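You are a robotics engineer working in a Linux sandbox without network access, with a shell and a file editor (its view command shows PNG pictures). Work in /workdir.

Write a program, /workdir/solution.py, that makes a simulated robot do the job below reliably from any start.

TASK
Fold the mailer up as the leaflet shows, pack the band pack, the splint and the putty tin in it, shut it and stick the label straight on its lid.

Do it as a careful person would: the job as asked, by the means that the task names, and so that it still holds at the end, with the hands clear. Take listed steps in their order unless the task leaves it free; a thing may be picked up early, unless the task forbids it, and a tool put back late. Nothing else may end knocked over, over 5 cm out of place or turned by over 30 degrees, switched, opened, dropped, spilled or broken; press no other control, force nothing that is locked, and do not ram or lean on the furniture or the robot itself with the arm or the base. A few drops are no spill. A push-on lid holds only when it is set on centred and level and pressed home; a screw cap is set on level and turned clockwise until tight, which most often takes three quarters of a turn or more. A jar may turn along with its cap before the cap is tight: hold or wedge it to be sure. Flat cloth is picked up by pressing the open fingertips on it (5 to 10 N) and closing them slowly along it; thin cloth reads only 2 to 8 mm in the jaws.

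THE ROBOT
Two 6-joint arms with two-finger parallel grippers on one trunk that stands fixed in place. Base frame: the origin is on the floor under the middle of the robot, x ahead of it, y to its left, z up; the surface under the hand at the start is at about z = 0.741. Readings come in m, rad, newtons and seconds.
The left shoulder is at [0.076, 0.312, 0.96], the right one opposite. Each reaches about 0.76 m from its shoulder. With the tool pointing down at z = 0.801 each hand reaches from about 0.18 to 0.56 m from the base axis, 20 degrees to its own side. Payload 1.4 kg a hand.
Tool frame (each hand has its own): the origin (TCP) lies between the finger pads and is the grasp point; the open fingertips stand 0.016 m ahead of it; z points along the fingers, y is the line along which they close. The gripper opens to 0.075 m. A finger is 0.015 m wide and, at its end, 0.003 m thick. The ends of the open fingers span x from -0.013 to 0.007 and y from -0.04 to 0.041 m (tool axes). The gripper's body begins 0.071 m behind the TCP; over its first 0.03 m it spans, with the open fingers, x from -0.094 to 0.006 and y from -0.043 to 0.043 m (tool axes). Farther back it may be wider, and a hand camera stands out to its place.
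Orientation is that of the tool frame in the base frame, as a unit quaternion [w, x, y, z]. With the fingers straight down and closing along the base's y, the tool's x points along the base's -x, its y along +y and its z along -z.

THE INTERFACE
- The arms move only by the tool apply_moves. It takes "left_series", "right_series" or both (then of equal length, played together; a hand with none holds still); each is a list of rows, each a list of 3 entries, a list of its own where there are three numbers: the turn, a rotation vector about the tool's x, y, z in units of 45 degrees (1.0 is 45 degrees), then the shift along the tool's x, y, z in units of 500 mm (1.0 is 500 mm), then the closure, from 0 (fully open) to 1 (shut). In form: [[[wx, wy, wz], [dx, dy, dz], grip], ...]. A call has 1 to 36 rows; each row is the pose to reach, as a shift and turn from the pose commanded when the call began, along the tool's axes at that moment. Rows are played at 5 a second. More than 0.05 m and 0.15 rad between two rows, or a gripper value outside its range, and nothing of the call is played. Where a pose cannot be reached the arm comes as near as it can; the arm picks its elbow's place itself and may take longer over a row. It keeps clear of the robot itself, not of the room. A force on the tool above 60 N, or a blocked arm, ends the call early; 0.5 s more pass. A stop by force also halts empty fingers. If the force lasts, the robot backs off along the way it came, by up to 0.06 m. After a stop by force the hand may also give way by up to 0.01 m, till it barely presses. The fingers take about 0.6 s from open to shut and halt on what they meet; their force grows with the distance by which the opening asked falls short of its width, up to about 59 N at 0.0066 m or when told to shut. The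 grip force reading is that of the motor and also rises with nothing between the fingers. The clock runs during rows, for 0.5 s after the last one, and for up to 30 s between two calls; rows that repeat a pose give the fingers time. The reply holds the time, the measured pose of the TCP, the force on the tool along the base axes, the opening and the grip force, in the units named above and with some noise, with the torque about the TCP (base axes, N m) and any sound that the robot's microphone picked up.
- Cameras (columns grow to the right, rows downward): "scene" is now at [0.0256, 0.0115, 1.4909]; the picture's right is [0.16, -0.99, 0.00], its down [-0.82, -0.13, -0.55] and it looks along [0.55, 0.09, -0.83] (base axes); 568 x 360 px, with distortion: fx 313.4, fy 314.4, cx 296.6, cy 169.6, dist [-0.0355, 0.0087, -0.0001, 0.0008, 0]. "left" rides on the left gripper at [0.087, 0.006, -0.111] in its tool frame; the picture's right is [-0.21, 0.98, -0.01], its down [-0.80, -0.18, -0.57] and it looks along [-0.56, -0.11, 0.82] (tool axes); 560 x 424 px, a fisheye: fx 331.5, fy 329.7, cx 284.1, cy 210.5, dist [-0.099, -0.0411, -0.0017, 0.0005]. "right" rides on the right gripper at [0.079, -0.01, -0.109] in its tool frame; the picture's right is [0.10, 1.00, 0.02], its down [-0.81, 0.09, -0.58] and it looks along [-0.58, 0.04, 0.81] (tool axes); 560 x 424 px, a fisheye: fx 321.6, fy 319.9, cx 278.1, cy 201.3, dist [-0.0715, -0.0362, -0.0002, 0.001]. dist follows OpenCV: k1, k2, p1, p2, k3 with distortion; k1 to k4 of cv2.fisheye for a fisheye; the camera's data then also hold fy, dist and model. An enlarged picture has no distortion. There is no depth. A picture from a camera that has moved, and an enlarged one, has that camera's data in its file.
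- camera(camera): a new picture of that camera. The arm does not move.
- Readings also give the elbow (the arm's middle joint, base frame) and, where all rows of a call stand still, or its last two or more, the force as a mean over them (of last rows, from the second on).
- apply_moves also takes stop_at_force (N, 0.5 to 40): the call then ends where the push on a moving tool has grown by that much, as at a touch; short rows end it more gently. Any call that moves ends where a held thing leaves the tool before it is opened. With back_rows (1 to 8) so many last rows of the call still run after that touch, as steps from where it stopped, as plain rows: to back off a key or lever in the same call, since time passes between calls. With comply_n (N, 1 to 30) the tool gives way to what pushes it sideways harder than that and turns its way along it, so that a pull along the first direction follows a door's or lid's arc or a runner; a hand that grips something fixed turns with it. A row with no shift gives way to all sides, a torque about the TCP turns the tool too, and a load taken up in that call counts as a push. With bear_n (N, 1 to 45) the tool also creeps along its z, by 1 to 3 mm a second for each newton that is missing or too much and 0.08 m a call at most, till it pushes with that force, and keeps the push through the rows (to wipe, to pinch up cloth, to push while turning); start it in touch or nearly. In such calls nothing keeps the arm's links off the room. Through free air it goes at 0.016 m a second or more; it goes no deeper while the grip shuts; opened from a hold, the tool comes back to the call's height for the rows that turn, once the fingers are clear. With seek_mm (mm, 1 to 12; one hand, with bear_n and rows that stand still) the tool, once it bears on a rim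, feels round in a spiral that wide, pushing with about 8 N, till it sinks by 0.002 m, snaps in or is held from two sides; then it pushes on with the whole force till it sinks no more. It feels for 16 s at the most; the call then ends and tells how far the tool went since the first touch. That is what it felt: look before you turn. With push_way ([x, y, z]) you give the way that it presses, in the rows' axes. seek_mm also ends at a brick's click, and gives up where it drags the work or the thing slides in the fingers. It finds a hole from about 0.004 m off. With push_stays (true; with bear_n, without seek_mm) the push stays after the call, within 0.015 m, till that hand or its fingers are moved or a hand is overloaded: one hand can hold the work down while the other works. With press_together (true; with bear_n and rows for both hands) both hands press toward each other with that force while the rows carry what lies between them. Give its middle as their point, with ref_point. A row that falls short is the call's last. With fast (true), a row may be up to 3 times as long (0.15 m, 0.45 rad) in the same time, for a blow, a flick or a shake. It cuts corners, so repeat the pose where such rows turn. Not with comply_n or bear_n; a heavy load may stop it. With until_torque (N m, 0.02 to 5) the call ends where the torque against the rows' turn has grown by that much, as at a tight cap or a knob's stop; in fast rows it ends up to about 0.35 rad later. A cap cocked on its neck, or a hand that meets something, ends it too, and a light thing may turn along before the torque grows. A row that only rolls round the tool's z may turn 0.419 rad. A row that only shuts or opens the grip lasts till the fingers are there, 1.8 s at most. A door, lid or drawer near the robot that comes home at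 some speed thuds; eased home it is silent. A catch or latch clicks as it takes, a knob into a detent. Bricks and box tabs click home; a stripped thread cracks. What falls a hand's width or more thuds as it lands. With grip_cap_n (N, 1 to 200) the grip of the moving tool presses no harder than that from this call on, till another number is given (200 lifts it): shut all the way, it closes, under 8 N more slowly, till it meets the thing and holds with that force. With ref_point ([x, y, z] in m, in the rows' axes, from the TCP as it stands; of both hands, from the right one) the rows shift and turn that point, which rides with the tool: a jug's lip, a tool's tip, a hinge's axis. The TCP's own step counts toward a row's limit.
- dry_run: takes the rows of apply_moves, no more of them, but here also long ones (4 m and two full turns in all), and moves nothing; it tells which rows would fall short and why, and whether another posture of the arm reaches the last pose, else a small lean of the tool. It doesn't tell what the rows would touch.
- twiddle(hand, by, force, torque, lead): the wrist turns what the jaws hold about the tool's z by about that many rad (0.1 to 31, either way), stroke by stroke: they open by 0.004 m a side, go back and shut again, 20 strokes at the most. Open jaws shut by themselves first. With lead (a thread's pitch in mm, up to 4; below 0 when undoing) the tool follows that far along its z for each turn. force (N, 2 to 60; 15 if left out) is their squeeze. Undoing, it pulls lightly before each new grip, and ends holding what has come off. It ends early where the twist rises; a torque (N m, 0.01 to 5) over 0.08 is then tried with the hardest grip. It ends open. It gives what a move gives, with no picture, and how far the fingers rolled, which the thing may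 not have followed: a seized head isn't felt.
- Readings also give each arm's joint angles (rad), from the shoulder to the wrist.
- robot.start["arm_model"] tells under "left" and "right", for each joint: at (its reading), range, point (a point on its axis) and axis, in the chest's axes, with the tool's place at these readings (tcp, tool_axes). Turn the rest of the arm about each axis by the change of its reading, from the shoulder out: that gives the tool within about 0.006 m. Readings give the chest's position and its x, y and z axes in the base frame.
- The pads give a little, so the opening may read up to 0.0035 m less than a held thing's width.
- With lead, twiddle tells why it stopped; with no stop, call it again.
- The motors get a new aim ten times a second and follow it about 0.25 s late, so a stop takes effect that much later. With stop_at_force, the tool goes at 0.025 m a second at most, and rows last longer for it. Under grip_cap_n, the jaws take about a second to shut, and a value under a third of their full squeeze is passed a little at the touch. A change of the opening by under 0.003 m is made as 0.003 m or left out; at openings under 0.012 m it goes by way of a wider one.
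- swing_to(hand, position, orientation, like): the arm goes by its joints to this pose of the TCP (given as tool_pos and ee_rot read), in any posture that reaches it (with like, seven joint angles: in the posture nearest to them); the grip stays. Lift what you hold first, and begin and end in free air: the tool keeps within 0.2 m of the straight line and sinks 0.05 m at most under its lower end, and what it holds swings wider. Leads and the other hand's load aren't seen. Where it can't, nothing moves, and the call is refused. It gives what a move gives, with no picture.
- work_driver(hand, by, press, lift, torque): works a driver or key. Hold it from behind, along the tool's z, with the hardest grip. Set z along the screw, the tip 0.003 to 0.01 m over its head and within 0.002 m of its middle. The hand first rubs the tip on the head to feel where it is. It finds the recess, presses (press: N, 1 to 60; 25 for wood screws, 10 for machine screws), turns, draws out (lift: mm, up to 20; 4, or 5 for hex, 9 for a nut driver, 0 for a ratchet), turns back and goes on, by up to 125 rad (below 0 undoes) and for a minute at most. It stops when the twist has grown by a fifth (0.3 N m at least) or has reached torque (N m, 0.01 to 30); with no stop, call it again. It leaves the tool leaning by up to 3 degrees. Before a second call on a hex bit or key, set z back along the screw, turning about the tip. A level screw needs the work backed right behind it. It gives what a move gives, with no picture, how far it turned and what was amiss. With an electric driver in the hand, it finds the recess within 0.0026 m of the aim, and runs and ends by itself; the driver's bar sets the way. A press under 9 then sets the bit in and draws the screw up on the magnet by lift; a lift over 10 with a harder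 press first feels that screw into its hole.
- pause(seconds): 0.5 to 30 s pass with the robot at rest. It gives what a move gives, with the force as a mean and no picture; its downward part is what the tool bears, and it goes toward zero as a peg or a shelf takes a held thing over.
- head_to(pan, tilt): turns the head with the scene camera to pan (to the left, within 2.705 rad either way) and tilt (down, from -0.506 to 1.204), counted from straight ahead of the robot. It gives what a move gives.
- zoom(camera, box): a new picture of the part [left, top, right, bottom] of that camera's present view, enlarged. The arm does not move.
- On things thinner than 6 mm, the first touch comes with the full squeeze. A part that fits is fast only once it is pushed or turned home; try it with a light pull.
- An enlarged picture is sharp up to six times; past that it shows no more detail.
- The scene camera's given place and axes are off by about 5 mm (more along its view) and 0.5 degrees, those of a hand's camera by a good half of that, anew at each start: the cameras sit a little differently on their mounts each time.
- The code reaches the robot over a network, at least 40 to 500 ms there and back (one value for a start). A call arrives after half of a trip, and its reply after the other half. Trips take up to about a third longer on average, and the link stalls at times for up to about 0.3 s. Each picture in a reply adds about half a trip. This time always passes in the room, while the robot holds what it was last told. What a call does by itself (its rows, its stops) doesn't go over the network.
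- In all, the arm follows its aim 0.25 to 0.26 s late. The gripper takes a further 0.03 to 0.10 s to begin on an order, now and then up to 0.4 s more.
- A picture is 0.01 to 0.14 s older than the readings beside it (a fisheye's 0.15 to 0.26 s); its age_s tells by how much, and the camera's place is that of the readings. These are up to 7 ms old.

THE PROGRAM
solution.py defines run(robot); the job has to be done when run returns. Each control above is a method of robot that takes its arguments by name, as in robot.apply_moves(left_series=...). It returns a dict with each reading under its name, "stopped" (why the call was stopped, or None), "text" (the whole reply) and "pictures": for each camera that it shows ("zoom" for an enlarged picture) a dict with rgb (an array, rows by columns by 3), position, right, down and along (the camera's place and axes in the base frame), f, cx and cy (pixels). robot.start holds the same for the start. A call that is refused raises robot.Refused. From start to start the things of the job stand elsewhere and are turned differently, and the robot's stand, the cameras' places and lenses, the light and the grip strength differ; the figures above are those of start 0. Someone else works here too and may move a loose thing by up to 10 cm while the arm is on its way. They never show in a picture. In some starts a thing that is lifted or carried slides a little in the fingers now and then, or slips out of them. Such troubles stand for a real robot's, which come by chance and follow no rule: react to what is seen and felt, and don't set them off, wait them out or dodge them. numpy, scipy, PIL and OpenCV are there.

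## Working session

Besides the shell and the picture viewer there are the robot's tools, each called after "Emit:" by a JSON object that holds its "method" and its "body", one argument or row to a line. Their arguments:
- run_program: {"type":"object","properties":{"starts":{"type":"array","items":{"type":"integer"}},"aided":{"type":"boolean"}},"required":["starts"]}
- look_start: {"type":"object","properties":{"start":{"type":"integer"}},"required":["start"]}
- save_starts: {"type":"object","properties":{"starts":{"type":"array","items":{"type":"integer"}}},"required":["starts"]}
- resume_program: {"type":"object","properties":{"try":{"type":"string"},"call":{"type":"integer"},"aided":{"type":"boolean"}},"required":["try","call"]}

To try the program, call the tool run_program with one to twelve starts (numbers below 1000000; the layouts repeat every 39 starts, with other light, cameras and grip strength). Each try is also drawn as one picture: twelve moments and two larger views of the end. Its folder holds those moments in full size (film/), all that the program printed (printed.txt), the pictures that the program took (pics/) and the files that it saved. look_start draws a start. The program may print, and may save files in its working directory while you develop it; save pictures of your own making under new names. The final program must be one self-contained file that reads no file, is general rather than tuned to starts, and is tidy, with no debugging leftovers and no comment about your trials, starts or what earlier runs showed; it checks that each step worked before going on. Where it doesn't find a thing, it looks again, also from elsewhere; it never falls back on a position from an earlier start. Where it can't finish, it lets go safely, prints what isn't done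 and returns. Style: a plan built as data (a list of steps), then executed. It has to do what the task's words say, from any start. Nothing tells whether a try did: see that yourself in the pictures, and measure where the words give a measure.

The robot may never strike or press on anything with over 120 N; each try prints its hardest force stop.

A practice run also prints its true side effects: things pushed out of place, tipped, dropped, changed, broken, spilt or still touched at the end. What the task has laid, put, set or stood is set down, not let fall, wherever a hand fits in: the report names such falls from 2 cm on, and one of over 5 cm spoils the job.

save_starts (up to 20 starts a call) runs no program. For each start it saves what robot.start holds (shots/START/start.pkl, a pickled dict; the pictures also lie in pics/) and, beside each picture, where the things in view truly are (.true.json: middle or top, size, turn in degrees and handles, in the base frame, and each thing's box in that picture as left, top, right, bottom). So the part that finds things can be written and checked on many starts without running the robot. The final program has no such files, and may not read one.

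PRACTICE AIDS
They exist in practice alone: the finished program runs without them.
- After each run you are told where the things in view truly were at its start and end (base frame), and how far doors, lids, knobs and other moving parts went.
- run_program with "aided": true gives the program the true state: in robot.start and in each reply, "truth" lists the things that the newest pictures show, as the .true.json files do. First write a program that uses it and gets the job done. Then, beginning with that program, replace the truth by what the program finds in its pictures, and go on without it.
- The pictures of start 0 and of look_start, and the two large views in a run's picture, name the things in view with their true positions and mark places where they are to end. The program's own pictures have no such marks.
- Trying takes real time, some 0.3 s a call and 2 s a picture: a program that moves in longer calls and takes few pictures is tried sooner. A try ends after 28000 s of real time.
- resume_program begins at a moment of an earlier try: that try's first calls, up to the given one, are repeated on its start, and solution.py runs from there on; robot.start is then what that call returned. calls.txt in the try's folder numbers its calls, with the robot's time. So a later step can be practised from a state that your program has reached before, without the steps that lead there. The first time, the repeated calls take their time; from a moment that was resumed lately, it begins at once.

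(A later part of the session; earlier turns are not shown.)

```bash
cd /workdir && for r in runs/120_*; do echo "$r $(grep STEP $r/log.txt | grep -i 'prise' | sed -E 's/.*\] prise (up )?(the )?//; s/ \(.*//' | uniq -c | tr -s ' ' | tr '\n' ';')"; done; awk '/^def prising/,/^def crease_push/' old/src_before_Z/fold.py; awk '/^def prise/{p=1} /^def raise_front/{p=0} p' old/src_before_Z/fold.py; grep -n "prise" old/src_before_Z/plan.py
```

```text
runs/120_start39  3 front wall; 2 lid; 1 left side; 1 right side;
runs/120_start40  1 front wall; 1 lid; 1 left side; 1 right side;
runs/120_start41  5 front wall;
runs/120_start42  1 front wall; 2 lid; 1 left side; 1 right side;
runs/120_start46  5 front wall;
runs/120_start51  5 front wall;
runs/120_start52  3 front wall; 1 lid; 1 left side; 1 right side;
runs/120_start57  5 front wall;
runs/120_start59  5 front wall;
runs/120_start62  4 front wall; 1 lid; 1 left side; 1 right side;
runs/120_start66  2 front wall; 1 lid; 1 left side; 2 right side;
runs/120_start77  1 front wall; 1 lid; 1 left side; 1 right side;
def prising(panel, hinge, out, radius, top, push, lift, tilt):
    """Stops that raise a flat flap: a finger lands beside its edge, pushes on it and takes it up by friction."""
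    hinge, crease = np.array([*hinge, 0.0]), np.cross(out, EZ)
    tilts = np.tile(np.arange(-42, 43, 7), 2)
    costs = ((tilts - tilt) / (20 if tilt else 40)) ** 2
    # The pad's lowest corner has to lead: else it is a ramp that rides over the card.
    turns = (rot(np.outer(np.sign(tilts), EZ) * -9 * DEG) @ rot(-crease * 12 * DEG) @ rot(np.outer(tilts, out) * DEG)
             @ np.repeat([axes(-EZ, crease), axes(-EZ, -crease)], len(tilts) // 2, 0))

    def stop(angle, reach, push=0.0, up=0.0, height=0.0, speed=0.08):
        return touch(hinge + rot(crease * angle * DEG) @ out * reach + EZ * height, EZ, lambda _: costs,
                     out, turns, closure=0, force=up * EZ - push * rot(crease * 0.7 * angle * DEG) @ out,
                     without=(panel,), speed=speed, grasps=1e3 * np.arange(len(turns)))

    return ([stop(0, radius + 8, height=18), stop(0, radius + 8), stop(0, radius + 8, 0, -4),
             stop(0, radius + 1, 7, -4, speed=0.035), stop(0, radius + 1, push, -2, speed=0.04),
             stop(0, radius + 1, push, 0, speed=0.02)]
            + [stop(a, radius + 1, push, lift * min(1, a / 12), speed=0.01 + a / 2000) for a in np.linspace(0, top, 6)[1:]]
            + [stop(top - 8, radius + 2, speed=0.15), stop(top - 15, radius + 18)])


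def crease_push(panel, angles, radius, length=200):
def prise(bench, hand, panel, hinge, out, radius, top, lift, spots, attempt, tilt=0):
    stroke = bench.plan(hand, prising(panel, hinge, out, radius, top, 5 + lift + 1.5 * (attempt % 3), lift, tilt))
    bench.hold(spots, stroke, press=25)
    bench.angles[panel] = top / 2
    for _ in range(2):
        bench.play(bench.begin(stroke)[:-2])
        caught = np.linalg.norm(bench.short_of(stroke[:-2])) < 0.024
        if caught:
            bench.settle(stroke[:-2], 3, 2)
            bench.rig.wait(3)
        bench.play(stroke[-2:])
        if caught:
            return


def bend_over(bench, stroke, dwell=8):
    """Plays a stroke, staying a while before its last five stops, so that the crease takes the bend."""
    bench.play(stroke[:-5])
    bench.settle(stroke[:-5])
    bench.rig.wait(dwell)
    bench.play(stroke[-5:])
    bench.angles.update(stroke.stops[-1].angles)


def prise_front(bench, attempt):
    prise(bench, "left", "front", (26, -61.5), -EY, 63, 45, 4.2, [(x, 10) for x in (56, 64, 72, 82)], attempt, 42)


def prise_wing(bench, attempt):
    prise(bench, "left", "left wing", (-92.2, 192), -EX, 53.5, 35, 2.7, [(45, 195), (45, 175)], attempt)


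def lift_back(bench, attempt):
    stroke = bench.plan("left", back_lifting("left"))
    bench.hold([(55, 0), (62, -12), (80, -12), (80, -26)], stroke, press=20)
    bend_over(bench, bench.begin(stroke), 5)


def raise_back(bench, attempt):
    stroke = bench.plan("left", back_pressing("left", bench.angles["back"], 161 + 5 * bool(attempt)))
    bench.hold([(120, -15), (135, -15)], stroke)
    bend_over(bench, bench.begin(stroke))


def fold_ear(bench, attempt, ear):
    hand = ear.split()[0]
    stroke = bench.plan(hand, ear_turning(ear, bench.angles, 142))
    bench.hold([(-SIDE[hand] * x, 0) for x in (30, 55, 75)], stroke, press=14)
    bend_over(bench, bench.begin(stroke), 5)


def prise_side(bench, attempt, hand):
    s = SIDE[hand]
    prise(bench, hand, f"{hand} inner", (s * 170, 0), s * EX, 63.7, 48, 2.4, [(-s * x, 0) for x in (25, 45)], attempt)


def raise_side(bench, attempt, hand):
    stroke = bench.plan(hand, *(side_raising(hand, bench.angles, lean) for lean in LEANS))
    bench.hold([(-SIDE[hand] * x, 0) for x in (25, 45)], stroke, press=18)
    bend_over(bench, bench.begin(stroke), 5)


def stand_walls(bench):
    """Draws sagging front and back walls upright by their ears, which else stand too high for the side walls."""
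    sagging = [wall for wall in ("front", "back") if bench.angles[wall] < 84.5 and not bench.locked_creases()]
    for wall in sagging:
        stroke = bench.plan("right", ear_pressing(f"right {wall} ear", bench.angles))
        bench.play(bench.begin(stroke)[:-2])
        bench.rig.wait(3)
        bench.play(stroke[-2:])
        bench.angles[wall] = 86
    if sagging:
        bench.step_back()
        find_mailer(bench)


def lock_side(bench, attempt, hand):
    """Rolls the inner wall into the box and presses on its ridge ever harder, till its tabs click."""
    stand_walls(bench)
    way_in = side_seating(hand, [(86, 21, 30, 34, 3.5, 2), (95, 23, 22, 20, 4, 2), (95, 23, 17, 15, 5, 6)])
    way_out = side_seating(hand, [(95, 23, 19, 18, 1, 0), (82, 20, 30, 44, 0, 0), (78, 12, 100, 70, 0, 0)])
    stroke = bench.plan(hand, side_rolling(hand, 14, bench.angles) + way_in + way_out)
    bench.hold([(-SIDE[hand] * x, y) for x in (25, 45, 10) for y in (0, 25)], stroke, press=18)
    bench.play(bench.begin(stroke)[:-len(way_out)])
    bench.rig.heard = ""
    with contextlib.suppress(Trouble):
        for stop in side_seating(hand, [(95, 23, 17, wide, 6, press) for press in (12, 18, 23, 28, 10, 22, 32, 40) for wide in (11, 14.5)]):
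            if "click" not in bench.rig.heard:
                bench.play(Stroke(hand, [stop], bench.mailer @ stop.poses))
    bench.play(stroke[-len(way_out):])
    bench.angles.update(side_angles(hand, *((90, 180) if "click" in bench.rig.heard else (52, 105))))
    if "click" in bench.rig.heard:
        bench.step_back()
        find_mailer(bench)
        if bench.angles[f"{hand} outer"] > 82:
            bench.achieved.add(f"{hand} side")
33:    Step("prise up the front wall", prise_front, crease("front"), 10, 8, FLAT),
35:    Step("prise up the lid", prise_wing, crease("left wing", "back"), 7, 6, BY_THE_WING),
44:        Step(f"prise up the {hand} side", partial(prise_side, hand=hand), crease(*side_panels(hand)[:3]), 10, 8, BY_THE_SIDE[hand]),
```

```bash
cd /workdir && grep -n "LIMITS\|RANGE" src/core.py | head -3; awk '/^def from_gripper/{p=1} p&&/^def /&&!/from_gripper/{exit} p' src/motion.py src/core.py; cat > tmp/t1.py <<'E'
import sys;sys.path.insert(0,'tools');sys.path.insert(0,'.')
from fsn import *
b=fsnap(1,'crease the back');b.angles['front']=9
b.things={};b.mailer=level(.395,.04,.745,-90*DEG)
for h in HANDS:
 ear=f'{h} back ear';s=SIDE[h];o=OTHER[h];spot=(136,90)
 for tau in (20,35):
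  print(h,tau)
  bends=np.arange(-60,91,10);ways=np.arange(80,111,10);out={}
  for th in (0,30,60,90,110,135,160):
    st=astride(ear,s*spot[0],spot[1],{**b.angles,'back':th,f'{o} top':tau,'lying':f'{o} inner'},bends,90+s*ways)
    T=b.mailer@st.poses;r=b.room(h,st.angles,st.without,(PARKED[OTHER[h]],1.))
    re=(solve_arm(h,T)[1]>.1).reshape(len(bends),-1);ok=re&(r.clearance(T,1.,True)>0.001).reshape(len(bends),-1)
    for g in range(ok.shape[1]):
        out.setdefault(g,[]).append(''.join('#' if a else 'c' if c else '.' for a,c in zip(ok[2:14,g],re[2:14,g])))
  for g in out:
    if g//len(ways)==(h=='left'): print('%3d'%(ways[g%len(ways)]-90),*out[g],sep='|')
E
python3 tmp/t1.py
```

```text
def from_gripper(x, y, z, closure):
    """Roughly how far points in the tool's frame are from the gripper, all in mm."""
    half = (1 - closure) * FULL_OPENING / 2 / MM
    out, ahead, wide = np.abs(y) - half, z - 16, np.abs(x + 44) - 51
    finger = np.maximum.reduce([-out, out - 27, 0.94 * (out - 2.5) + 0.35 * ahead, wide, ahead, -66 - z,
                                0.79 * ahead - 0.61 * (x + 7)])
    plate = np.maximum.reduce([wide, np.abs(y) - 43, np.abs(z + 76) - 14])
    motor = np.maximum(np.sqrt((x + 47) ** 2 + y ** 2) - 34, np.abs(z + 120) - 35)
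    camera = np.sqrt((x - np.clip(x, -20, 86)) ** 2 + y ** 2 + (z + 122) ** 2) - np.clip(x / 4, 8, 20)
    return np.minimum.reduce([finger, plate, motor, camera]), np.sqrt(x ** 2 + out ** 2 + ahead ** 2)


left 20
-10|...#########|....##c#####|....###cc##c|....####....|......c.....|............|............
  0|...########.|....########|....###cc###|....####c#..|.....ccc....|......c.....|............
 10|............|.....#######|....########|...#####c##c|....###cc...|.....cc.....|............
 20|............|......######|....########|...#####c##c|...#####c#..|....#cc.....|.....c......
left 35
-10|.########...|..####c#####|...####cc##c|...#####cc#c|....ccccc...|......cc....|............
  0|..#####.....|...#########|...####cc###|...#####c##c|...##ccccc..|.....ccc....|.......c....
 10|............|.....######.|....########|...#####c##c|...####cccc.|....ccccc...|.......c....
 20|............|............|.....#######|....####c##c|...#####c##c|...##ccccc..|......cc....
right 20
-10|..#########.|...###c#####|....###cc##c|...#####....|....ccc.....|.....c......|............
  0|...#######..|...#########|...####cc###|...#####c##.|...##ccc....|....ccc.....|.....c......
 10|....##......|....########|...#########|...#####c##c|..######c...|...#ccc.....|.....c......
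 20|............|......#####.|....########|...#####c##c|..######c#c.|..###cc.....|....cc......
right 35
-10|.#######....|..####c#####|..#####cc##c|...#####cc#c|...cccccc...|....cccc....|.......c....
  0|.######.....|..#########.|...####cc###|...#####c##c|...##cccccc.|...#ccccc...|......cc....
 10|..##........|......#.....|....########|...#####c##c|...#####cccc|..##ccccc...|.....ccc....
 20|............|............|.....#######|....####c##c|...#####c##c|.####ccccc..|....cccc....
```

```bash
cd /workdir && cp -r src old/src_Z1 && cat > tmp/e.py <<'E'
import sys;sys.path.insert(0,'tools')
from ed import *
cut('src/fold.py','def shovel_turns','def eased','')
cut('src/fold.py','def back_lifting','def back_pressing','''def back_lifting(ear, angles):
    """Stops that lift one end of the mailer by its ear, bend that flat again and turn the back wall up by it."""
    s, far, now = side_of(ear), OTHER[ear.split()[0]], angles["back"]

    def stop(tilt, angle, *bends):
        then = {**angles, **side_angles(far, 0, tilt), "back": angle, "lying": f"{far} inner"}
        return astride(ear, s * 134, 90, then, bends, 90 + s * np.arange(75, 101, 5), closure=closure_for(0 if tilt else 44))

    return [stop(*station) for station in (
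        (0, now, 42), (10, now, 25, 35), (22, now, 0, 10), (33, now, -14), (42, now, -26), (36, 25, -5, 5), (30, 50, 0, 8),
        (30, 75, 0, 8), (30, 102, 0, 8), (25, 78, 0, 8), (16, 58, 5), (8, 48, 9))]


''')
cut('src/fold.py','def lift_back','def raise_back','''def lift_back(bench, attempt):
    ear = max(BACK_EARS, key=bench.angles.get)
    hand = ear.split()[0]
    stroke = bench.plan(hand, back_lifting(ear, bench.angles))
    bench.hold([(-SIDE[hand] * x, y) for x, y in ((198, -15), (210, -30))], stroke)
    with bench.pinch(stroke) as rest:
        bench.angles.update({ear: 1, "back": 48, **side_angles(OTHER[hand], 1, 10)})
        for part in (rest[:4], rest[4:8]):
            bench.play(part)
            bench.rig.wait(5)
        bench.play(rest[8:])


''')
sub('src/fold.py','''    bench.play(stroke[:-2])
    bench.rig.wait(2)
    bench.play(stroke[-2:])
    bench.angles[stroke.stops[0].without[0]] = 18
''','''    bench.angles[stroke.stops[0].without[0]] = 18
    bench.play(stroke[:-2])
    bench.rig.wait(2)
    bench.play(stroke[-2:])
''','''        bench.play(rest[:-5])
        bench.rig.wait(4)
        bench.play(rest[-5:])
        bench.angles[wall] = 14
''','''        bench.angles[wall] = 12
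        bench.play(rest[:-5])
        bench.rig.wait(4)
        bench.play(rest[-5:])
''','and not bench.locked_creases()]','and "left side" not in bench.achieved]')
cut('src/work.py','    def locked_creases','    def room','''    def locked_creases(self):
        """The creases that need not be measured: of the shut box, of locked sides and of what still lies flat."""
        def flat(name):
            return not name or not self.angles[name] and not self.seen[name] and flat(PANELS[name][0])

        known = {name: self.angles[name] for name in PANELS if flat(name) or "lid" in self.achieved}
        for hand in HANDS:
            if f"{hand} side" in self.achieved:
                known.update(zip(side_panels(hand), (89.6, 80, 99, 89.5, 89.5)))
        return known

''')
sub('src/sight.py','y if self.locked else self.scan(y, ["back"], 1.5)','y if "left outer" in self.locked and x[BEND_INDEX["back"]] > 80 else self.scan(y, ["back"], 1.5)')
cut('src/shut.py','def straighten_wing','def bend_wings','')
cut('src/plan.py','def handle_height','def achieved','''def ear_height(bench):
    """An ear is wanted as a handle till the back wall is up."""
    return 90 if bench.angles["back"] > 33 else max(map(bench.angles.get, BACK_EARS))


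''')
sub('src/plan.py','prise_ear, handle_height','prise_ear, ear_height','raise_ear, handle_height','raise_ear, ear_height','crease("front"), 10, 8, OPEN','crease("front"), 7, 6, OPEN',
'BY_THE_WING = Stand(0.39, ((-165, 192, 50), (-225, 185, 55), (-270, 175, 50)), ((-70, 240, 120), (70, 240, 120)))','CLEAR_BEHIND = replace(OPEN, hidden=((-70, 240, 120), (70, 240, 120)))','36, 33, BY_THE_WING','36, 33, CLEAR_BEHIND')
cut('src/plan.py','    Step("crease the back wall"','    Step("lift the front wall"','')
cut('src/plan.py','    Step("straighten the left wing"','    Step("stand the front wall up"','')
E
python3 tmp/e.py; grep -n "left outer\" in self.locked" src/sight.py | cut -c1-60; sh b.sh u2; sh f.sh 12 3 7 23; sh fs.sh 12 3 7 23
```

```text
222:                y = self.scan(y if "left outer" in self.
12: s0 d2 c1 [656s 40 crease-frontwall:5  Done.|
3: s0 d2 c2 [665s 44 crease-frontwall:4  Done.|
7: s0 d2 c0 [632s 43  Done.|
23: s0 d3 c1 [666s 53 stand-backwall:7  Done.|
```

```bash
cd /workdir && cat > tmp/e.py <<'E'
import sys;sys.path.insert(0,'tools')
from ed import *
sub('src/sight.py','y if "left outer" in self.locked and x[BEND_INDEX["back"]] > 80 else','y if self.locked.get("left outer") else')
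sub('src/plan.py','crease(f"{hand} outer"), 8, 5, TRAY','crease(*side_panels(hand)[:3]), 8, 6, TRAY')
E
python3 tmp/e.py; cat > exp/z2.py <<'E'
@wrapped(Bench,'play')
def _(old,self,*sts,**k):
    if 'lift_back' in callers(4): VERB[0]=1;SHOT[:]=[(0,60,80),.3]
    try: old(self,*sts,**k)
    finally: VERB[0]=0;SHOT.clear()
def go(b):
    b.attempts.clear();n=[s.what for s in PLAN].index('lock the left side');left=execute(b,[replace(s,tries=2) for s in PLAN[:n]]);b.recover();log('LEFT',[s.what for s in left][:1])
E
sh r.sh 120_start51 79 z2
```

```text
(no output)
```

Emit:
{"method": "resume_program", "body": {
  "try": "120_start51",
  "call": 79,
  "aided": true
}}

```text
start 51: the program ran to its end; ended at 604 s after 209 calls; force stops 0; side effects: none; picture: runs/136_start51/film.png
truly, at the start (base frame, m): mailer middle [0.45, 0.119, 0.736], turned -84.0 degrees; band pack middle [0.473, -0.23, 0.743], turned -16.0 degrees; mailer inside top [0.454, 0.119, 0.737], turned -84.0 degrees; splint middle [0.573, 0.466, 0.744], turned 74.0 degrees; putty tin middle [0.482, 0.424, 0.743], turned 27.0 degrees; label middle [0.66, -0.149, 0.809], turned -109.0 degrees; mailer right front ear middle [0.372, -0.017, 0.736], turned to -0.0 degrees (shut 90.0, open 0.0); mailer right inner wall middle [0.472, -0.084, 0.736], turned to 0.0 degrees (shut 90.0, open 0.0); mailer right wall top middle [0.468, -0.05, 0.736], turned to 0.0 degrees (shut 90.0, open 0.0); mailer right outer wall middle [0.464, -0.015, 0.736], turned to 0.0 degrees (shut 90.0, open 0.0); mailer front wall middle [0.358, 0.109, 0.736], turned to 0.0 degrees (shut 90.0, open 0.0); mailer right back ear middle [0.555, 0.002, 0.736], turned to 0.0 degrees (shut 90.0, open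 0.0); mailer back wall middle [0.543, 0.129, 0.736], turned to -0.0 degrees (shut 90.0, open 0.0); mailer left front ear middle [0.346, 0.236, 0.736], turned to -0.0 degrees (shut 90.0, open 0.0); mailer left inner wall middle [0.429, 0.322, 0.736], turned to 0.0 degrees (shut 90.0, open 0.0); mailer right lid wing middle [0.647, 0.024, 0.736], turned to 0.0 degrees (shut 90.0, open 0.0)
truly, at the end (base frame, m): mailer middle [0.375, 0.045, 0.736], turned -82.0 degrees; band pack middle [0.414, -0.358, 0.743], turned 0.0 degrees; mailer inside top [0.379, 0.046, 0.737], turned -82.0 degrees; splint middle [0.573, 0.466, 0.744], turned 74.0 degrees; putty tin middle [0.482, 0.424, 0.743], turned 27.0 degrees; label middle [0.66, -0.149, 0.809], turned -109.0 degrees; mailer left inner wall middle [0.346, 0.248, 0.736], turned to 0.2 degrees (shut 90.0, open 0.0); mailer left wall top middle [0.351, 0.214, 0.736], turned to 0.2 degrees (shut 90.0, open 0.0); mailer left lid wing middle [0.456, 0.174, 0.852], turned to 1.4 degrees (shut 90.0, open 0.0); mailer left front ear middle [0.291, 0.162, 0.765], turned to -1.0 degrees (shut 90.0, open 0.0); mailer left outer wall middle [0.356, 0.179, 0.736], turned to 0.0 degrees (shut 90.0, open 0.0); mailer left back ear middle [0.424, 0.181, 0.765], turned to -4.0 degrees (shut 90.0, open 0.0); mailer right inner wall middle [0.403, -0.156, 0.742], turned to 4.0 degrees (shut 90.0, open 0.0); mailer right front ear middle [0.327, -0.09, 0.765], turned to -1.0 degrees (shut 90.0, open 0.0); mailer right wall top middle [0.398, -0.123, 0.736], turned to 6.0 degrees (shut 90.0, open 0.0)
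truly, parts that move: mailer right front ear turns from 90 (shut) to 0 (open) degrees: -0 at the start, -6.2 to -0 on the way, -1 at the end; mailer right inner wall turns from 90 (shut) to 0 (open) degrees: 0 at the start, 0 to 17.6 on the way, 4 at the end; mailer right wall top turns from 90 (shut) to 0 (open) degrees: 0 at the start, 0 to 21 on the way, 6 at the end; mailer right outer wall turns from 90 (shut) to 0 (open) degrees: 0 at the start, -2.1 to 2.2 on the way, -0 at the end; mailer front wall turns from 90 (shut) to 0 (open) degrees: 0 at the start, 0 to 137.8 on the way, 81.6 at the end; mailer right back ear turns from 90 (shut) to 0 (open) degrees: 0 at the start, -17.8 to 0.9 on the way, -5.4 at the end; mailer back wall turns from 90 (shut) to 0 (open) degrees: -0 at the start, -1 to 144.5 on the way, 81 at the end; mailer left front ear turns from 90 (shut) to 0 (open) degrees: -0 at the start, -6.2 to -0 on the way, -1 at the end
```

```bash
cd /workdir; awk '/STEP.*lift the lid/{p=1} p' runs/136*/log.txt | cut -c1-200 | head -50
```

```text
STEP [386s #187] lift the lid (0) cpu 17
   [406s] 1/4 lag[0 -1 2]: l tip[-124 91 65] z[7 0 -5] F[-1 6 -2] o2  Lbe=26
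   [408s] 2/4 lag[2 -1 5]: l tip[-114 91 110] z[8 0 -3] F[3 -2 -1] o2  Lbe=2 Rt=9 Ri=10
   [410s] 3/4 lag[2 -1 7]: l tip[-91 91 152] z[8 -0 -3] F[-2 2 -2] o2  Lbe=-10 Rt=14 Ri=14
   [412s] 4/4 lag[2 -1 4]: l tip[-66 91 187] z[9 0 -3] F[-2 3 -0] o2  Lbe=-24 Rt=21 Ri=18
   [420s] 1/4 lag[-2 -0 0]: l tip[-69 89 187] z[8 -0 -5] F[-0 4 -1] o2  Lbe=-6 Rt=19 Ri=16
   [422s] 2/4 lag[1 1 1]: l tip[-84 79 171] z[8 0 -4] F[-0 2 1] o2  Lbe=-0 Rt=16 Ri=12
   [425s] 3/4 lag[0 1 2]: l tip[-80 68 175] z[8 -0 -4] F[0 3 -1] o2  Lbe=-0 Rt=15 Ri=12
   [427s] 4/4 lag[0 2 2]: l tip[-80 54 174] z[8 -0 -4] F[-1 2 -2] o2  Lbe=-0 Rt=15 Ri=12
   [436s] 1/3 lag[1 1 1]: l tip[-95 66 154] z[8 -0 -4] F[3 -4 0] o2  Lbe=-1 Rt=13 Ri=10
   [438s] 2/3 lag[1 0 1]: l tip[-117 74 109] z[9 1 -3] F[-4 4 -1] o2  Lbe=4 Rt=8 Ri=6
   [440s] 3/3 lag[-0 1 -1]: l tip[-127 75 69] z[9 1 -2] F[1 -4 2] o2  Lbe=8
   MOVED mailer [443s] [0 2 -22] 0 pinch>let_go
  SEEN [452s] [385 57 737] -91 err[3 -1] -0.1 c[96] 2s | F=82 B=45 Ri=10
STEP [452s #225] stand the back wall up (0) cpu 21
   MOVED mailer [476s] [-35 1 0] 15 
   [476s] 6/6 lag[4 -2 -15]: l tip[-29 -2 47] z[6 -2 -6] F[1 5 10] o0 r tip[140 -19 2] z[-3 -0 -8] F[1 -3 17] o0  B=121 lid=-26 Rt=6 Ri=4 Lw=-10
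  SEEN [501s] [349 58 737] -76 err[3 -1] 0.0 c[95] 1s | F=82 B=70 lid=-12(!-19) Lbe=3(!-2) Lw=3 Rbe=7 Ri=11 Rw=3
STEP [501s #240] stand the back wall up (1) cpu 26
  CARRY band pack [475 -231 737] 163 to [416 -360 737] -180
  SEEN [533s] [349 58 737] -76 err[3 -1] 0.0 c[95] 0s | F=82 B=72 lid=-12(!-19) Ri=11
  DRAG 3 to [395 40 737] -90, got to [395 40 737] -90
  SEEN [555s] [395 42 737] -90 err[2 -2] 0.1 c[95] 0s | F=82 B=68 lid=-12 Ri=10
   MOVED mailer [577s] [-16 1 0] 7 
   [577s] 6/6 lag[-5 -7 -15]: l tip[-20 4 43] z[6 -1 -6] F[-1 2 8] o0 r tip[136 -20 2] z[-4 -0 -8] F[-1 -3 15] o0  B=139 lid=-18 Rt=6 Ri=4
  SEEN [603s] [377 44 737] -82 err[2 -1] -0.1 c[95] 1s | F=82 B=79 lid=-12 Lbe=-3 Rbe=-4 Ri=10
END [603s #288] real 623 cpu 35
LEFT ['stand the back wall up']
```

```bash
cd /workdir && cat tools/res.py; head -3 runs/136_start51/calls.txt | cut -c1-150; awk '$0~/45[0-3]\./' runs/136_start51/calls.txt | cut -c1-100 | head
```

```text
import sys,pickle,zlib,base64,glob
d=glob.glob(f'/workdir/runs/{sys.argv[1]}')[0];S=pickle.load(open(d+'/snaps.pkl','rb'));s=[s for s in S if s['call']==int(sys.argv[2])][0]
print(f"BLOB={base64.b64encode(zlib.compress(pickle.dumps(s)))!r}")
print('''def run(robot):
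    b=resumed(robot,BLOB)
    try: go(b)
    except Trouble as e: log('Trouble',e)
    except Exception: log('CRASH',traceback.format_exc()[-700:])
''')
1 1.3 s apply_moves
2 4.7 s apply_moves
3 6.1 s head_to
224 452.4 s apply_moves
225 452.8 s zoom
```

```bash
cd /workdir && cat > tmp/e.py <<'E'
import sys;sys.path.insert(0,'tools')
from ed import *
sub('src/fold.py','np.interp(angle, (45, 100), (185, 134))','np.interp(angle, (45, 90, 135), (185, 150, 134))','bench.hold([(120, -15), (135, -15)], stroke)','bench.hold([(135, -15), (150, -15)], stroke, press=27)')
E
python3 tmp/e.py; sed -i "s/'lift_back' in callers(4): VERB\[0\]=1;SHOT\[:\]=\[(0,60,80),.3\]/'raise_back' in callers(4): VERB[0]=1;HOLDS[:]=[1];SHOT[:]=[(30,0,80),.25]/" exp/z2.py; sh r.sh 136_start51 225 z2
```

```text
(no output)
```

Emit:
{"method": "resume_program", "body": {
  "try": "136_start51",
  "call": 225,
  "aided": true
}}

```text
start 51: the program ran to its end; ended at 733 s after 143 calls; force stops 0; side effects: none; picture: runs/137_start51/film.png
truly, at the start (base frame, m): mailer middle [0.45, 0.119, 0.736], turned -84.0 degrees; band pack middle [0.473, -0.23, 0.743], turned -16.0 degrees; mailer inside top [0.454, 0.119, 0.737], turned -84.0 degrees; splint middle [0.573, 0.466, 0.744], turned 74.0 degrees; putty tin middle [0.482, 0.424, 0.743], turned 27.0 degrees; label middle [0.66, -0.149, 0.809], turned -109.0 degrees; mailer right front ear middle [0.372, -0.017, 0.736], turned to -0.0 degrees (shut 90.0, open 0.0); mailer right inner wall middle [0.472, -0.084, 0.736], turned to 0.0 degrees (shut 90.0, open 0.0); mailer right wall top middle [0.468, -0.05, 0.736], turned to 0.0 degrees (shut 90.0, open 0.0); mailer right outer wall middle [0.464, -0.015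, 0.736], turned to 0.0 degrees (shut 90.0, open 0.0); mailer front wall middle [0.358, 0.109, 0.736], turned to 0.0 degrees (shut 90.0, open 0.0); mailer right back ear middle [0.555, 0.002, 0.736], turned to 0.0 degrees (shut 90.0, open 0.0); mailer back wall middle [0.543, 0.129, 0.736], turned to -0.0 degrees (shut 90.0, open 0.0); mailer left front ear middle [0.346, 0.236, 0.736], turned to -0.0 degrees (shut 90.0, open 0.0); mailer left inner wall middle [0.429, 0.322, 0.736], turned to 0.0 degrees (shut 90.0, open 0.0); mailer right lid wing middle [0.647, 0.024, 0.736], turned to 0.0 degrees (shut 90.0, open 0.0)
truly, at the end (base frame, m): mailer middle [0.414, 0.041, 0.736], turned -98.0 degrees; band pack middle [0.415, -0.357, 0.743], turned 0.0 degrees; mailer inside top [0.418, 0.041, 0.737], turned -98.0 degrees; splint middle [0.573, 0.466, 0.744], turned 74.0 degrees; putty tin middle [0.482, 0.424, 0.743], turned 27.0 degrees; label middle [0.66, -0.149, 0.809], turned -109.0 degrees; mailer left front ear middle [0.367, 0.176, 0.766], turned to -3.8 degrees (shut 90.0, open 0.0); mailer left inner wall middle [0.443, 0.243, 0.736], turned to 0.2 degrees (shut 90.0, open 0.0); mailer left wall top middle [0.438, 0.209, 0.736], turned to 0.2 degrees (shut 90.0, open 0.0); mailer right inner wall middle [0.386, -0.161, 0.742], turned to 4.1 degrees (shut 90.0, open 0.0); mailer left lid wing middle [0.501, 0.145, 0.859], turned to 1.3 degrees (shut 90.0, open 0.0); mailer left outer wall middle [0.433, 0.175, 0.736], turned to 0.0 degrees (shut 90.0, open 0.0); mailer right wall top middle [0.39, -0.127, 0.736], turned to 6.0 degrees (shut 90.0, open 0.0); mailer right lid wing middle [0.469, -0.083, 0.859], turned to 0.8 degrees (shut 90.0, open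 0.0); mailer left back ear middle [0.498, 0.158, 0.765], turned to -4.0 degrees (shut 90.0, open 0.0); mailer right front ear middle [0.331, -0.076, 0.766], turned to -3.8 degrees (shut 90.0, open 0.0)
truly, parts that move: mailer right front ear turns from 90 (shut) to 0 (open) degrees: -0 at the start, -16 to -0 on the way, -3.8 at the end; mailer right inner wall turns from 90 (shut) to 0 (open) degrees: 0 at the start, 0 to 17.6 on the way, 4.1 at the end; mailer right wall top turns from 90 (shut) to 0 (open) degrees: 0 at the start, 0 to 21 on the way, 6 at the end; mailer right outer wall turns from 90 (shut) to 0 (open) degrees: 0 at the start, -2.1 to 2.2 on the way, -0 at the end; mailer front wall turns from 90 (shut) to 0 (open) degrees: 0 at the start, 0 to 143.7 on the way, 85.6 at the end; mailer right back ear turns from 90 (shut) to 0 (open) degrees: 0 at the start, -22.6 to 0.9 on the way, -9.5 at the end; mailer back wall turns from 90 (shut) to 0 (open) degrees: -0 at the start, -1 to 146.2 on the way, 84.4 at the end; mailer left front ear turns from 90 (shut) to 0 (open) degrees: -0 at the start, -16 to -0 on the way, -3.8 at the end
```

```bash
cd /workdir; cut -c1-200 runs/137*/log.txt | head -60
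```

```text
STEP [460s #233] stand the back wall up (0) cpu 1
   [479s] 1/6 lag[-1 0 1]: l tip[-79 158 79] z[8 2 -2] F[-1 2 -1] o0 r tip[157 -29 -5] z[-5 2 -8] F[2 1 28] o0  Ri=4 Rt=6 B=54
   [481s] 2/6 lag[0 -0 3]: l tip[-64 114 92] z[8 -0 -4] F[1 -2 1] o0 r tip[157 -29 -5] z[-5 2 -8] F[1 -2 28] o0  Ri=4 Rt=6 B=68
   [484s] 3/6 lag[-2 3 0]: l tip[-34 65 90] z[7 -2 -5] F[-0 6 -1] o0 r tip[157 -26 -1] z[-5 2 -8] F[0 -2 26] o0  Ri=4 Rt=6 B=93
   [486s] 4/6 lag[1 5 2]: l tip[-26 30 76] z[6 -2 -6] F[-0 7 -0] o0 r tip[156 -25 -1] z[-5 2 -8] F[2 0 27] o0  Ri=4 Rt=6 B=118
   [488s] 5/6 lag[0 -1 0]: l tip[-25 13 55] z[6 -2 -6] F[0 7 2] o0 r tip[157 -25 -2] z[-5 2 -8] F[-1 -1 26] o0  Ri=4 Rt=6 B=136
   [490s] 6/6 lag[-6 -13 -11]: l tip[-19 9 43] z[6 -1 -6] F[-0 3 8] o0 r tip[155 -27 -1] z[-5 2 -8] F[-1 -1 24] o0  Ri=4 Lbe=-4 Rt=6 B=139
   [492s] 1/1 lag[-4 -6 -9]: l tip[-21 2 41] z[6 -1 -6] F[0 3 9] o0 r tip[156 -29 -3] z[-5 2 -8] F[0 -1 27] o0  Ri=4 Lbe=-7 Rt=6 Rbe=-7 B=140
   [493s] 1/1 lag[-3 -1 -8]: l tip[-22 -2 40] z[6 -2 -6] F[-1 3 10] o0 r tip[156 -29 -3] z[-5 2 -8] F[0 -1 25] o0  Ri=4 Lbe=-9 Rt=6 Rbe=-8 B=141
   [494s] 1/1 lag[-3 -1 -8]: l tip[-22 -3 40] z[6 -2 -6] F[-0 3 8] o0 r tip[156 -29 -3] z[-5 2 -8] F[-0 -1 26] o0  Ri=4 Lbe=-11 Rt=6 Rbe=-10 B=141
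   [505s] 1/5 lag[-1 1 -1]: l tip[-24 6 50] z[6 -2 -6] F[-0 0 1] o0 r tip[156 -29 -2] z[-5 2 -8] F[2 -2 26] o0  Ri=4 Lbe=-4 Rt=6 B=132
   [507s] 2/5 lag[-2 4 1]: l tip[-23 18 66] z[6 -2 -6] F[0 -1 0] o0 r tip[156 -30 -4] z[-5 2 -8] F[1 -2 25] o0  Ri=4 Lbe=-4 Rt=6 B=116
   [509s] 3/5 lag[0 3 0]: l tip[-25 39 81] z[6 -2 -6] F[1 -5 1] o0 r tip[155 -29 -2] z[-5 2 -8] F[1 0 27] o0  Ri=4 Lbe=-4 Rt=6 B=98
   [511s] 4/5 lag[-1 1 -1]: l tip[-34 66 90] z[6 -2 -6] F[1 5 -1] o0 r tip[155 -29 -3] z[-5 2 -8] F[1 0 25] o0  Ri=4 Lbe=-4 Rt=6 B=84
   [513s] 5/5 lag[0 1 1]: l tip[-35 95 90] z[6 -0 -6] F[-0 6 -1] o0 r tip[155 -31 -4] z[-5 2 -8] F[4 1 27] o0  Ri=4 Lbe=-4 Rt=6 B=84
  SEEN [523s] [366 63 737] -86 err[3 -1] -0.5 c[95] 1s | F=82 B=84 Lbe=-3 Rbe=-5 Ri=10
STEP [523s #269] stand the back wall up (1) cpu 6
  CARRY band pack [475 -231 737] 163 to [416 -360 737] -180
  SEEN [554s] [366 63 737] -86 err[3 -1] -0.5 c[94] 1s | F=82 B=83 Lbe=-4 Rbe=-5 Ri=10
  ITEM band pack [417 -357 737] 0 err[2 0] 0.2 size[82 49 19] [83 49 18] tilt 0 in [422 18 0] 86
  DRAG 3 to [395 40 737] -90, got to [395 40 737] -90
  SEEN [576s] [396 38 737] -90 err[2 -1] 0.1 c[95] 0s | F=82 B=79 Lbe=-4 Rbe=-5 Ri=10
   [593s] 1/6 lag[-2 1 -0]: l tip[-48 86 96] z[7 -2 -5] F[0 -8 1] o0 r tip[141 -22 -1] z[-3 -0 -8] F[-1 0 26] o0  Ri=4 Rt=6
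   [595s] 2/6 lag[-0 2 1]: l tip[-29 58 87] z[6 -2 -6] F[1 8 -0] o0 r tip[139 -22 -1] z[-3 -0 -8] F[1 1 26] o0  Ri=4 Rt=6 B=98
   [597s] 3/6 lag[2 7 3]: l tip[-27 30 75] z[6 -2 -6] F[1 5 -0] o0 r tip[140 -20 0] z[-3 -0 -8] F[-1 0 25] o0  Ri=4 Rt=6 B=119
   [599s] 4/6 lag[3 9 5]: l tip[-28 9 57] z[6 -2 -6] F[-0 2 2] o0 r tip[141 -19 -0] z[-3 -0 -8] F[1 -1 26] o0  Ri=4 Rt=6 B=137
   [601s] 5/6 lag[-1 -8 -6]: l tip[-24 10 50] z[6 -1 -6] F[-1 6 4] o0 r tip[141 -21 -0] z[-3 -0 -8] F[0 -1 26] o0  Ri=4 Rt=6 B=140
   [603s] 6/6 lag[-4 -20 -14]: l tip[-21 16 41] z[6 -1 -6] F[-2 3 10] o0 r tip[140 -22 -0] z[-3 -0 -8] F[-0 -1 26] o0  Ri=4 Lbe=-9 Rt=6 B=141
   [605s] 1/1 lag[-4 -18 -12]: l tip[-21 14 39] z[6 -1 -6] F[0 4 11] o0 r tip[140 -22 -0] z[-3 -0 -8] F[1 0 26] o0  Ri=4 Lbe=-12 Rt=6 Rbe=-11 B=143
   [606s] 1/1 lag[-3 -17 -11]: l tip[-22 13 38] z[6 -1 -6] F[-0 4 12] o0 r tip[140 -22 -0] z[-3 -0 -8] F[1 0 25] o0  Ri=4 Lbe=-14 Rt=6 Rbe=-14 B=144
   [607s] 1/1 lag[-3 -17 -11]: l tip[-22 13 38] z[6 -1 -6] F[1 4 9] o0 r tip[140 -22 -0] z[-3 -0 -8] F[-0 -0 26] o0  Ri=4 Lbe=-16 Rt=6 Rbe=-15 B=144
   [618s] 1/5 lag[1 -1 1]: l tip[-26 4 44] z[6 -2 -6] F[1 5 -2] o0 r tip[140 -21 -0] z[-3 -0 -8] F[0 -2 25] o0  Ri=4 Lbe=-24 Rt=6 Rbe=-22 B=144
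   [620s] 2/5 lag[1 5 2]: l tip[-26 15 62] z[6 -2 -6] F[0 0 1] o0 r tip[140 -22 -0] z[-3 -0 -8] F[0 -1 26] o0  Ri=4 Rt=6 B=128
   [622s] 3/5 lag[-1 3 1]: l tip[-24 38 80] z[6 -2 -6] F[0 -4 1] o0 r tip[139 -23 -1] z[-3 -0 -8] F[0 -1 25] o0  Ri=4 Rt=6 B=107
   [624s] 4/5 lag[1 2 -1]: l tip[-36 65 91] z[6 -2 -6] F[-1 -5 0] o0 r tip[140 -23 -1] z[-3 -0 -8] F[1 -0 26] o0  Ri=4 Rt=6 B=88
   [626s] 5/5 lag[2 0 3]: l tip[-37 95 89] z[6 0 -6] F[-0 -5 1] o0 r tip[140 -23 -1] z[-3 -0 -8] F[1 -0 27] o0  Ri=4 Rt=6 B=86
  SEEN [636s] [389 38 737] -87 err[3 -2] -0.5 c[94] 1s | F=82 B=86 Lbe=-4 Rbe=-9 Ri=10
STEP [636s #336] stand the front wall up (0) cpu 15
   MOVED mailer [657s] [12 1 0] -5 
   [657s] 10/10 lag[-1 -5 -15]: l tip[-31 2 48] z[-0 6 -6] F[-2 -3 13] o40 r tip[123 18 1] z[-3 -0 -8] F[1 0 20] o0  Ri=4 Rt=6 Rfe=-5 F=139
  SEEN [682s] [401 40 737] -92 err[3 -1] -0.3 c[94] 1s | F=85 B=84 Lbe=-4 Rbe=-10 Ri=10
STEP [682s #352] stand the front wall up (1) cpu 19
   MOVED mailer [705s] [16 0 0] -6 
   [705s] 10/10 lag[-1 -10 -19]: l tip[-31 9 48] z[-0 6 -6] F[-2 -5 15] o39 r tip[126 20 3] z[-6 -0 -7] F[0 1 20] o0  Ri=4 Rt=6 Rfe=-6 F=140
  SEEN [732s] [417 40 737] -98 err[3 -1] -0.3 c[94] 1s | F=86 B=84 Lfe=-3 Lbe=-4 Rbe=-10 Ri=9
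END [732s #368] real 371 cpu 24
LEFT ['stand the front wall up']
```

```bash
cd /workdir && cat > tmp/e.py <<'E'
import sys;sys.path.insert(0,'tools')
from ed import *
sub('src/fold.py','(20, 40, 60, 120)], stroke, press=20','(20, 40, 60, 120)], stroke, press=27')
sub('src/plan.py','crease("back"), 85, 68','crease("back"), 82, 68','crease("front"), 86, 72','crease("front"), 83, 72')
E
python3 tmp/e.py; for r in 40 42 52 62; do echo == $r; awk '/STEP.*bend the lid/{p=1} p' runs/120_start$r/log.txt | grep -v "not at\|why\|ITEM" | sed -E 's/\[[0-9]+s\] //; s/ cpu [0-9]+//; s/ z\[[-0-9 ]+\]//g; s/ c\[[0-9 ]+\] [0-9]+s//; s/ [LR](o|t|i|fe|be)=[-0-9(!)]+//g; s/  +/ /g' | cut -c1-150 | head -27; done
```

```text
== 40
STEP [1437s #615] bend the lid's wings (0)
 SEEN [428 5 737] -87 err[4 -3] -0.1 | F=89 B=90 Lw=50 Rw=50
STEP [1476s #627] fold the tuck flap (0)
 SEEN [428 5 737] -87 err[5 -3] -0.4 | F=89 B=90 tuck=42 Lw=50 Rw=50
STEP [1508s #637] fold the tuck flap (1)
 SEEN [428 5 737] -87 err[5 -3] -0.4 | F=89 B=90 tuck=100 Lw=50 Rw=50
STEP [1537s #647] fold the left wing (0)
 SEEN [428 5 737] -87 err[4 -3] -0.4 | F=88 B=90 tuck=101 Lw=92 Rw=50
STEP [1583s #663] fold the right wing (0)
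 SEEN [428 5 737] -87 err[4 -3] -0.2 | F=88 B=91 tuck=101 Lw=92 Rw=91
STEP [1629s #679] shut the lid (0)
 MOVED mailer [-6 1 0] 2 
 11/11 lag[2 -1 5]: l tip[-27 -58 52] F[-2 -2 8] o61 lid=91
 SEEN [422 5 737] -86 err[4 -4] -0.5 | F=89 B=91 lid=92 tuck=84 Lw=92 Rw=92
 SEEN [421 5 737] -86 err[3 -4] -0.5 | lid=90 tuck=92
STEP [1657s #687] stick the label on (0)
 LABEL [665 -362 812] -105 err[2 -3] 0.0 dz-1.1
 hanging [440 -2 866] -87.0 43
 44/44 lag[1 2 0]: r tip[-24 -27 84] F[2 -4 -1] o0 l tip[-76 -25 61] F[0 -0 5] o0 tuck=98
END [1751s #716] real 2791
PRINT Done.
== 42
STEP [1457s #656] bend the lid's wings (0)
 SEEN [429 21 748] -88 err[2 -8] -0.9 | F=89 B=90 Lw=51 Rw=51
STEP [1494s #668] fold the tuck flap (0)
 MOVED mailer [5 -2 0] -2 
 MOVED splint [5 -1 0] -1 
 MOVED putty tin [4 -1 0] -2 
 SEEN [433 18 748] -89 err[2 -8] -0.1 | F=89 B=90 tuck=40 Lw=51 Rw=50
STEP [1524s #678] fold the tuck flap (1)
 SEEN [433 19 748] -89 err[1 -8] -1.0 | F=89 B=90 tuck=98 Lw=51 Rw=50
STEP [1552s #688] fold the left wing (0)
 SEEN [435 19 748] -89 err[2 -7] -0.1 | F=89 B=91 tuck=100 Lw=93 Rw=51
STEP [1596s #705] fold the right wing (0)
 SEEN [436 19 748] -89 err[1 -8] -0.0 | F=88 B=92 lid=-3 tuck=101 Lw=92 Rw=91
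STEP [1641s #722] shut the lid (0)
 MOVED mailer [-11 0 0] 2 
 MOVED band pack [-9 0 0] 1 
 MOVED splint [-11 1 0] 1 
 MOVED putty tin [-10 1 0] 2 
 11/11 lag[3 3 2]: l tip[-28 -63 54] F[-3 -6 10] o61 lid=91
 SEEN [428 19 748] -88 err[2 -8] -0.7 | F=89 B=90 lid=92 tuck=84 Lw=92 Rw=92
 SEEN [428 19 748] -88 err[2 -8] -0.7 | F=89 B=90 lid=92 tuck=84 Lw=92 Rw=92
STEP [1670s #730] shut the lid (1)
 MOVED band pack [4 -2 0] 3 
 MOVED splint [-1 1 0] 3 
 MOVED putty tin [2 0 0] 3 
 11/11 lag[3 6 3]: l tip[-28 -64 54] F[-1 -2 10] o61 tuck=97
 MOVED mailer [4 -1 0] 0 
== 52
STEP [1651s #757] bend the lid's wings (0)
 SEEN [412 56 743] -89 err[-2 8] 0.1 | F=89 B=90 Lw=49 Rw=50
STEP [1688s #769] fold the tuck flap (0)
 MOVED mailer [30 -10 0] -1 
 MOVED band pack [22 -9 0] -2 
 MOVED splint [20 -10 0] -2 
 MOVED putty tin [22 -10 0] -2 
 MOVED mailer [-3 2 0] 3 
 MOVED band pack [-8 2 0] 3 
 MOVED splint [0 1 0] 3 
 MOVED putty tin [-4 1 0] 3 
 SEEN [438 48 743] -86 err[-2 8] 0.7 | F=89 B=91 lid=11 tuck=135(!24) Lw=43 Rw=43
STEP [1718s #779] fold the left wing (0)
 MOVED band pack [-13 -82 0] 14 drag>clamp>travel>follow
 MOVED splint [18 -77 0] 15 drag>clamp>travel>follow
 MOVED putty tin [-1 -77 1] 16 drag>clamp>travel>follow
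 MOVED band pack [4 4 0] -1 drag>clamp
 MOVED splint [0 4 0] -2 drag>clamp
 MOVED band pack [-5 -3 0] 2 
 MOVED splint [-1 -4 0] 3 
 MOVED putty tin [-3 -3 0] 3 
 DRAG 2 to [410 40 743] -90, got to [410 40 743] -90
 SEEN [439 -27 743] -71 err[-2 7] 1.0 | F=89 B=90 lid=9 tuck=135 Lw=46 Rw=53
 MOVED band pack [-12 -10 0] 6 drag>clamp>travel>follow
 MOVED splint [1 -5 0] 5 drag>clamp>travel>follow
 MOVED putty tin [-5 -6 0] 5 drag>clamp>travel>follow
 MOVED band pack [8 4 1] -1 drag>clamp>grip
== 62
STEP [1576s #724] bend the lid's wings (0)
 SEEN [427 91 749] -91 err[8 -3] -0.8 | F=90 B=90 Lw=51 Rw=51
STEP [1612s #736] fold the tuck flap (0)
 MOVED splint [-4 2 0] -1 
 MOVED mailer [80 87 0] 48 step_back>travel>follow
 MOVED band pack [37 70 0] 50 step_back>travel>follow
 MOVED splint [127 116 0] 51 step_back>travel>follow
 MOVED putty tin [79 92 0] 43 step_back>travel>follow
 >> stopped in row 11 (left hand): the held thing left the tool; the commanded pose is now the measured one step_back>travel>follow
 SEEN [505 178 749] -43 err[9 -4] -0.2 | F=89 B=89 lid=3 tuck=43 Lw=49 Rw=50
STEP [1646s #750] fold the tuck flap (1)
 MOVED band pack [-53 -122 0] -46 
 MOVED splint [-132 -164 -1] -46 
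 MOVED putty tin [-92 -140 0] -46 
 6/6 lag[2 0 1]: l tip[-36 -194 35] F[-1 1 2] o2 
 DRAG 7 to [410 40 749] -90, got to [410 40 749] -90
 SEEN [409 44 749] -89 err[8 -3] -0.3 | F=88 B=90 tuck=42 Lw=50 Rw=50
 SEEN [410 44 749] -89 err[8 -3] -0.5 | F=89 B=89 tuck=102 Lw=50 Rw=51
STEP [1695s #769] fold the left wing (0)
 SEEN [411 43 749] -90 err[8 -3] -0.8 | F=89 B=90 tuck=103 Lw=93 Rw=51
STEP [1739s #785] fold the right wing (0)
 SEEN [410 43 749] -90 err[8 -3] -0.5 | F=89 B=89 tuck=104 Lw=92 Rw=95
STEP [1784s #801] shut the lid (0)
 MOVED mailer [-4 1 0] 0 
 MOVED band pack [-4 1 0] 0 
 11/11 lag[-2 -19 -12]: l tip[-23 -39 71] F[-2 1 14] o60 lid=74
 MOVED mailer [-7 2 0] 1 
```

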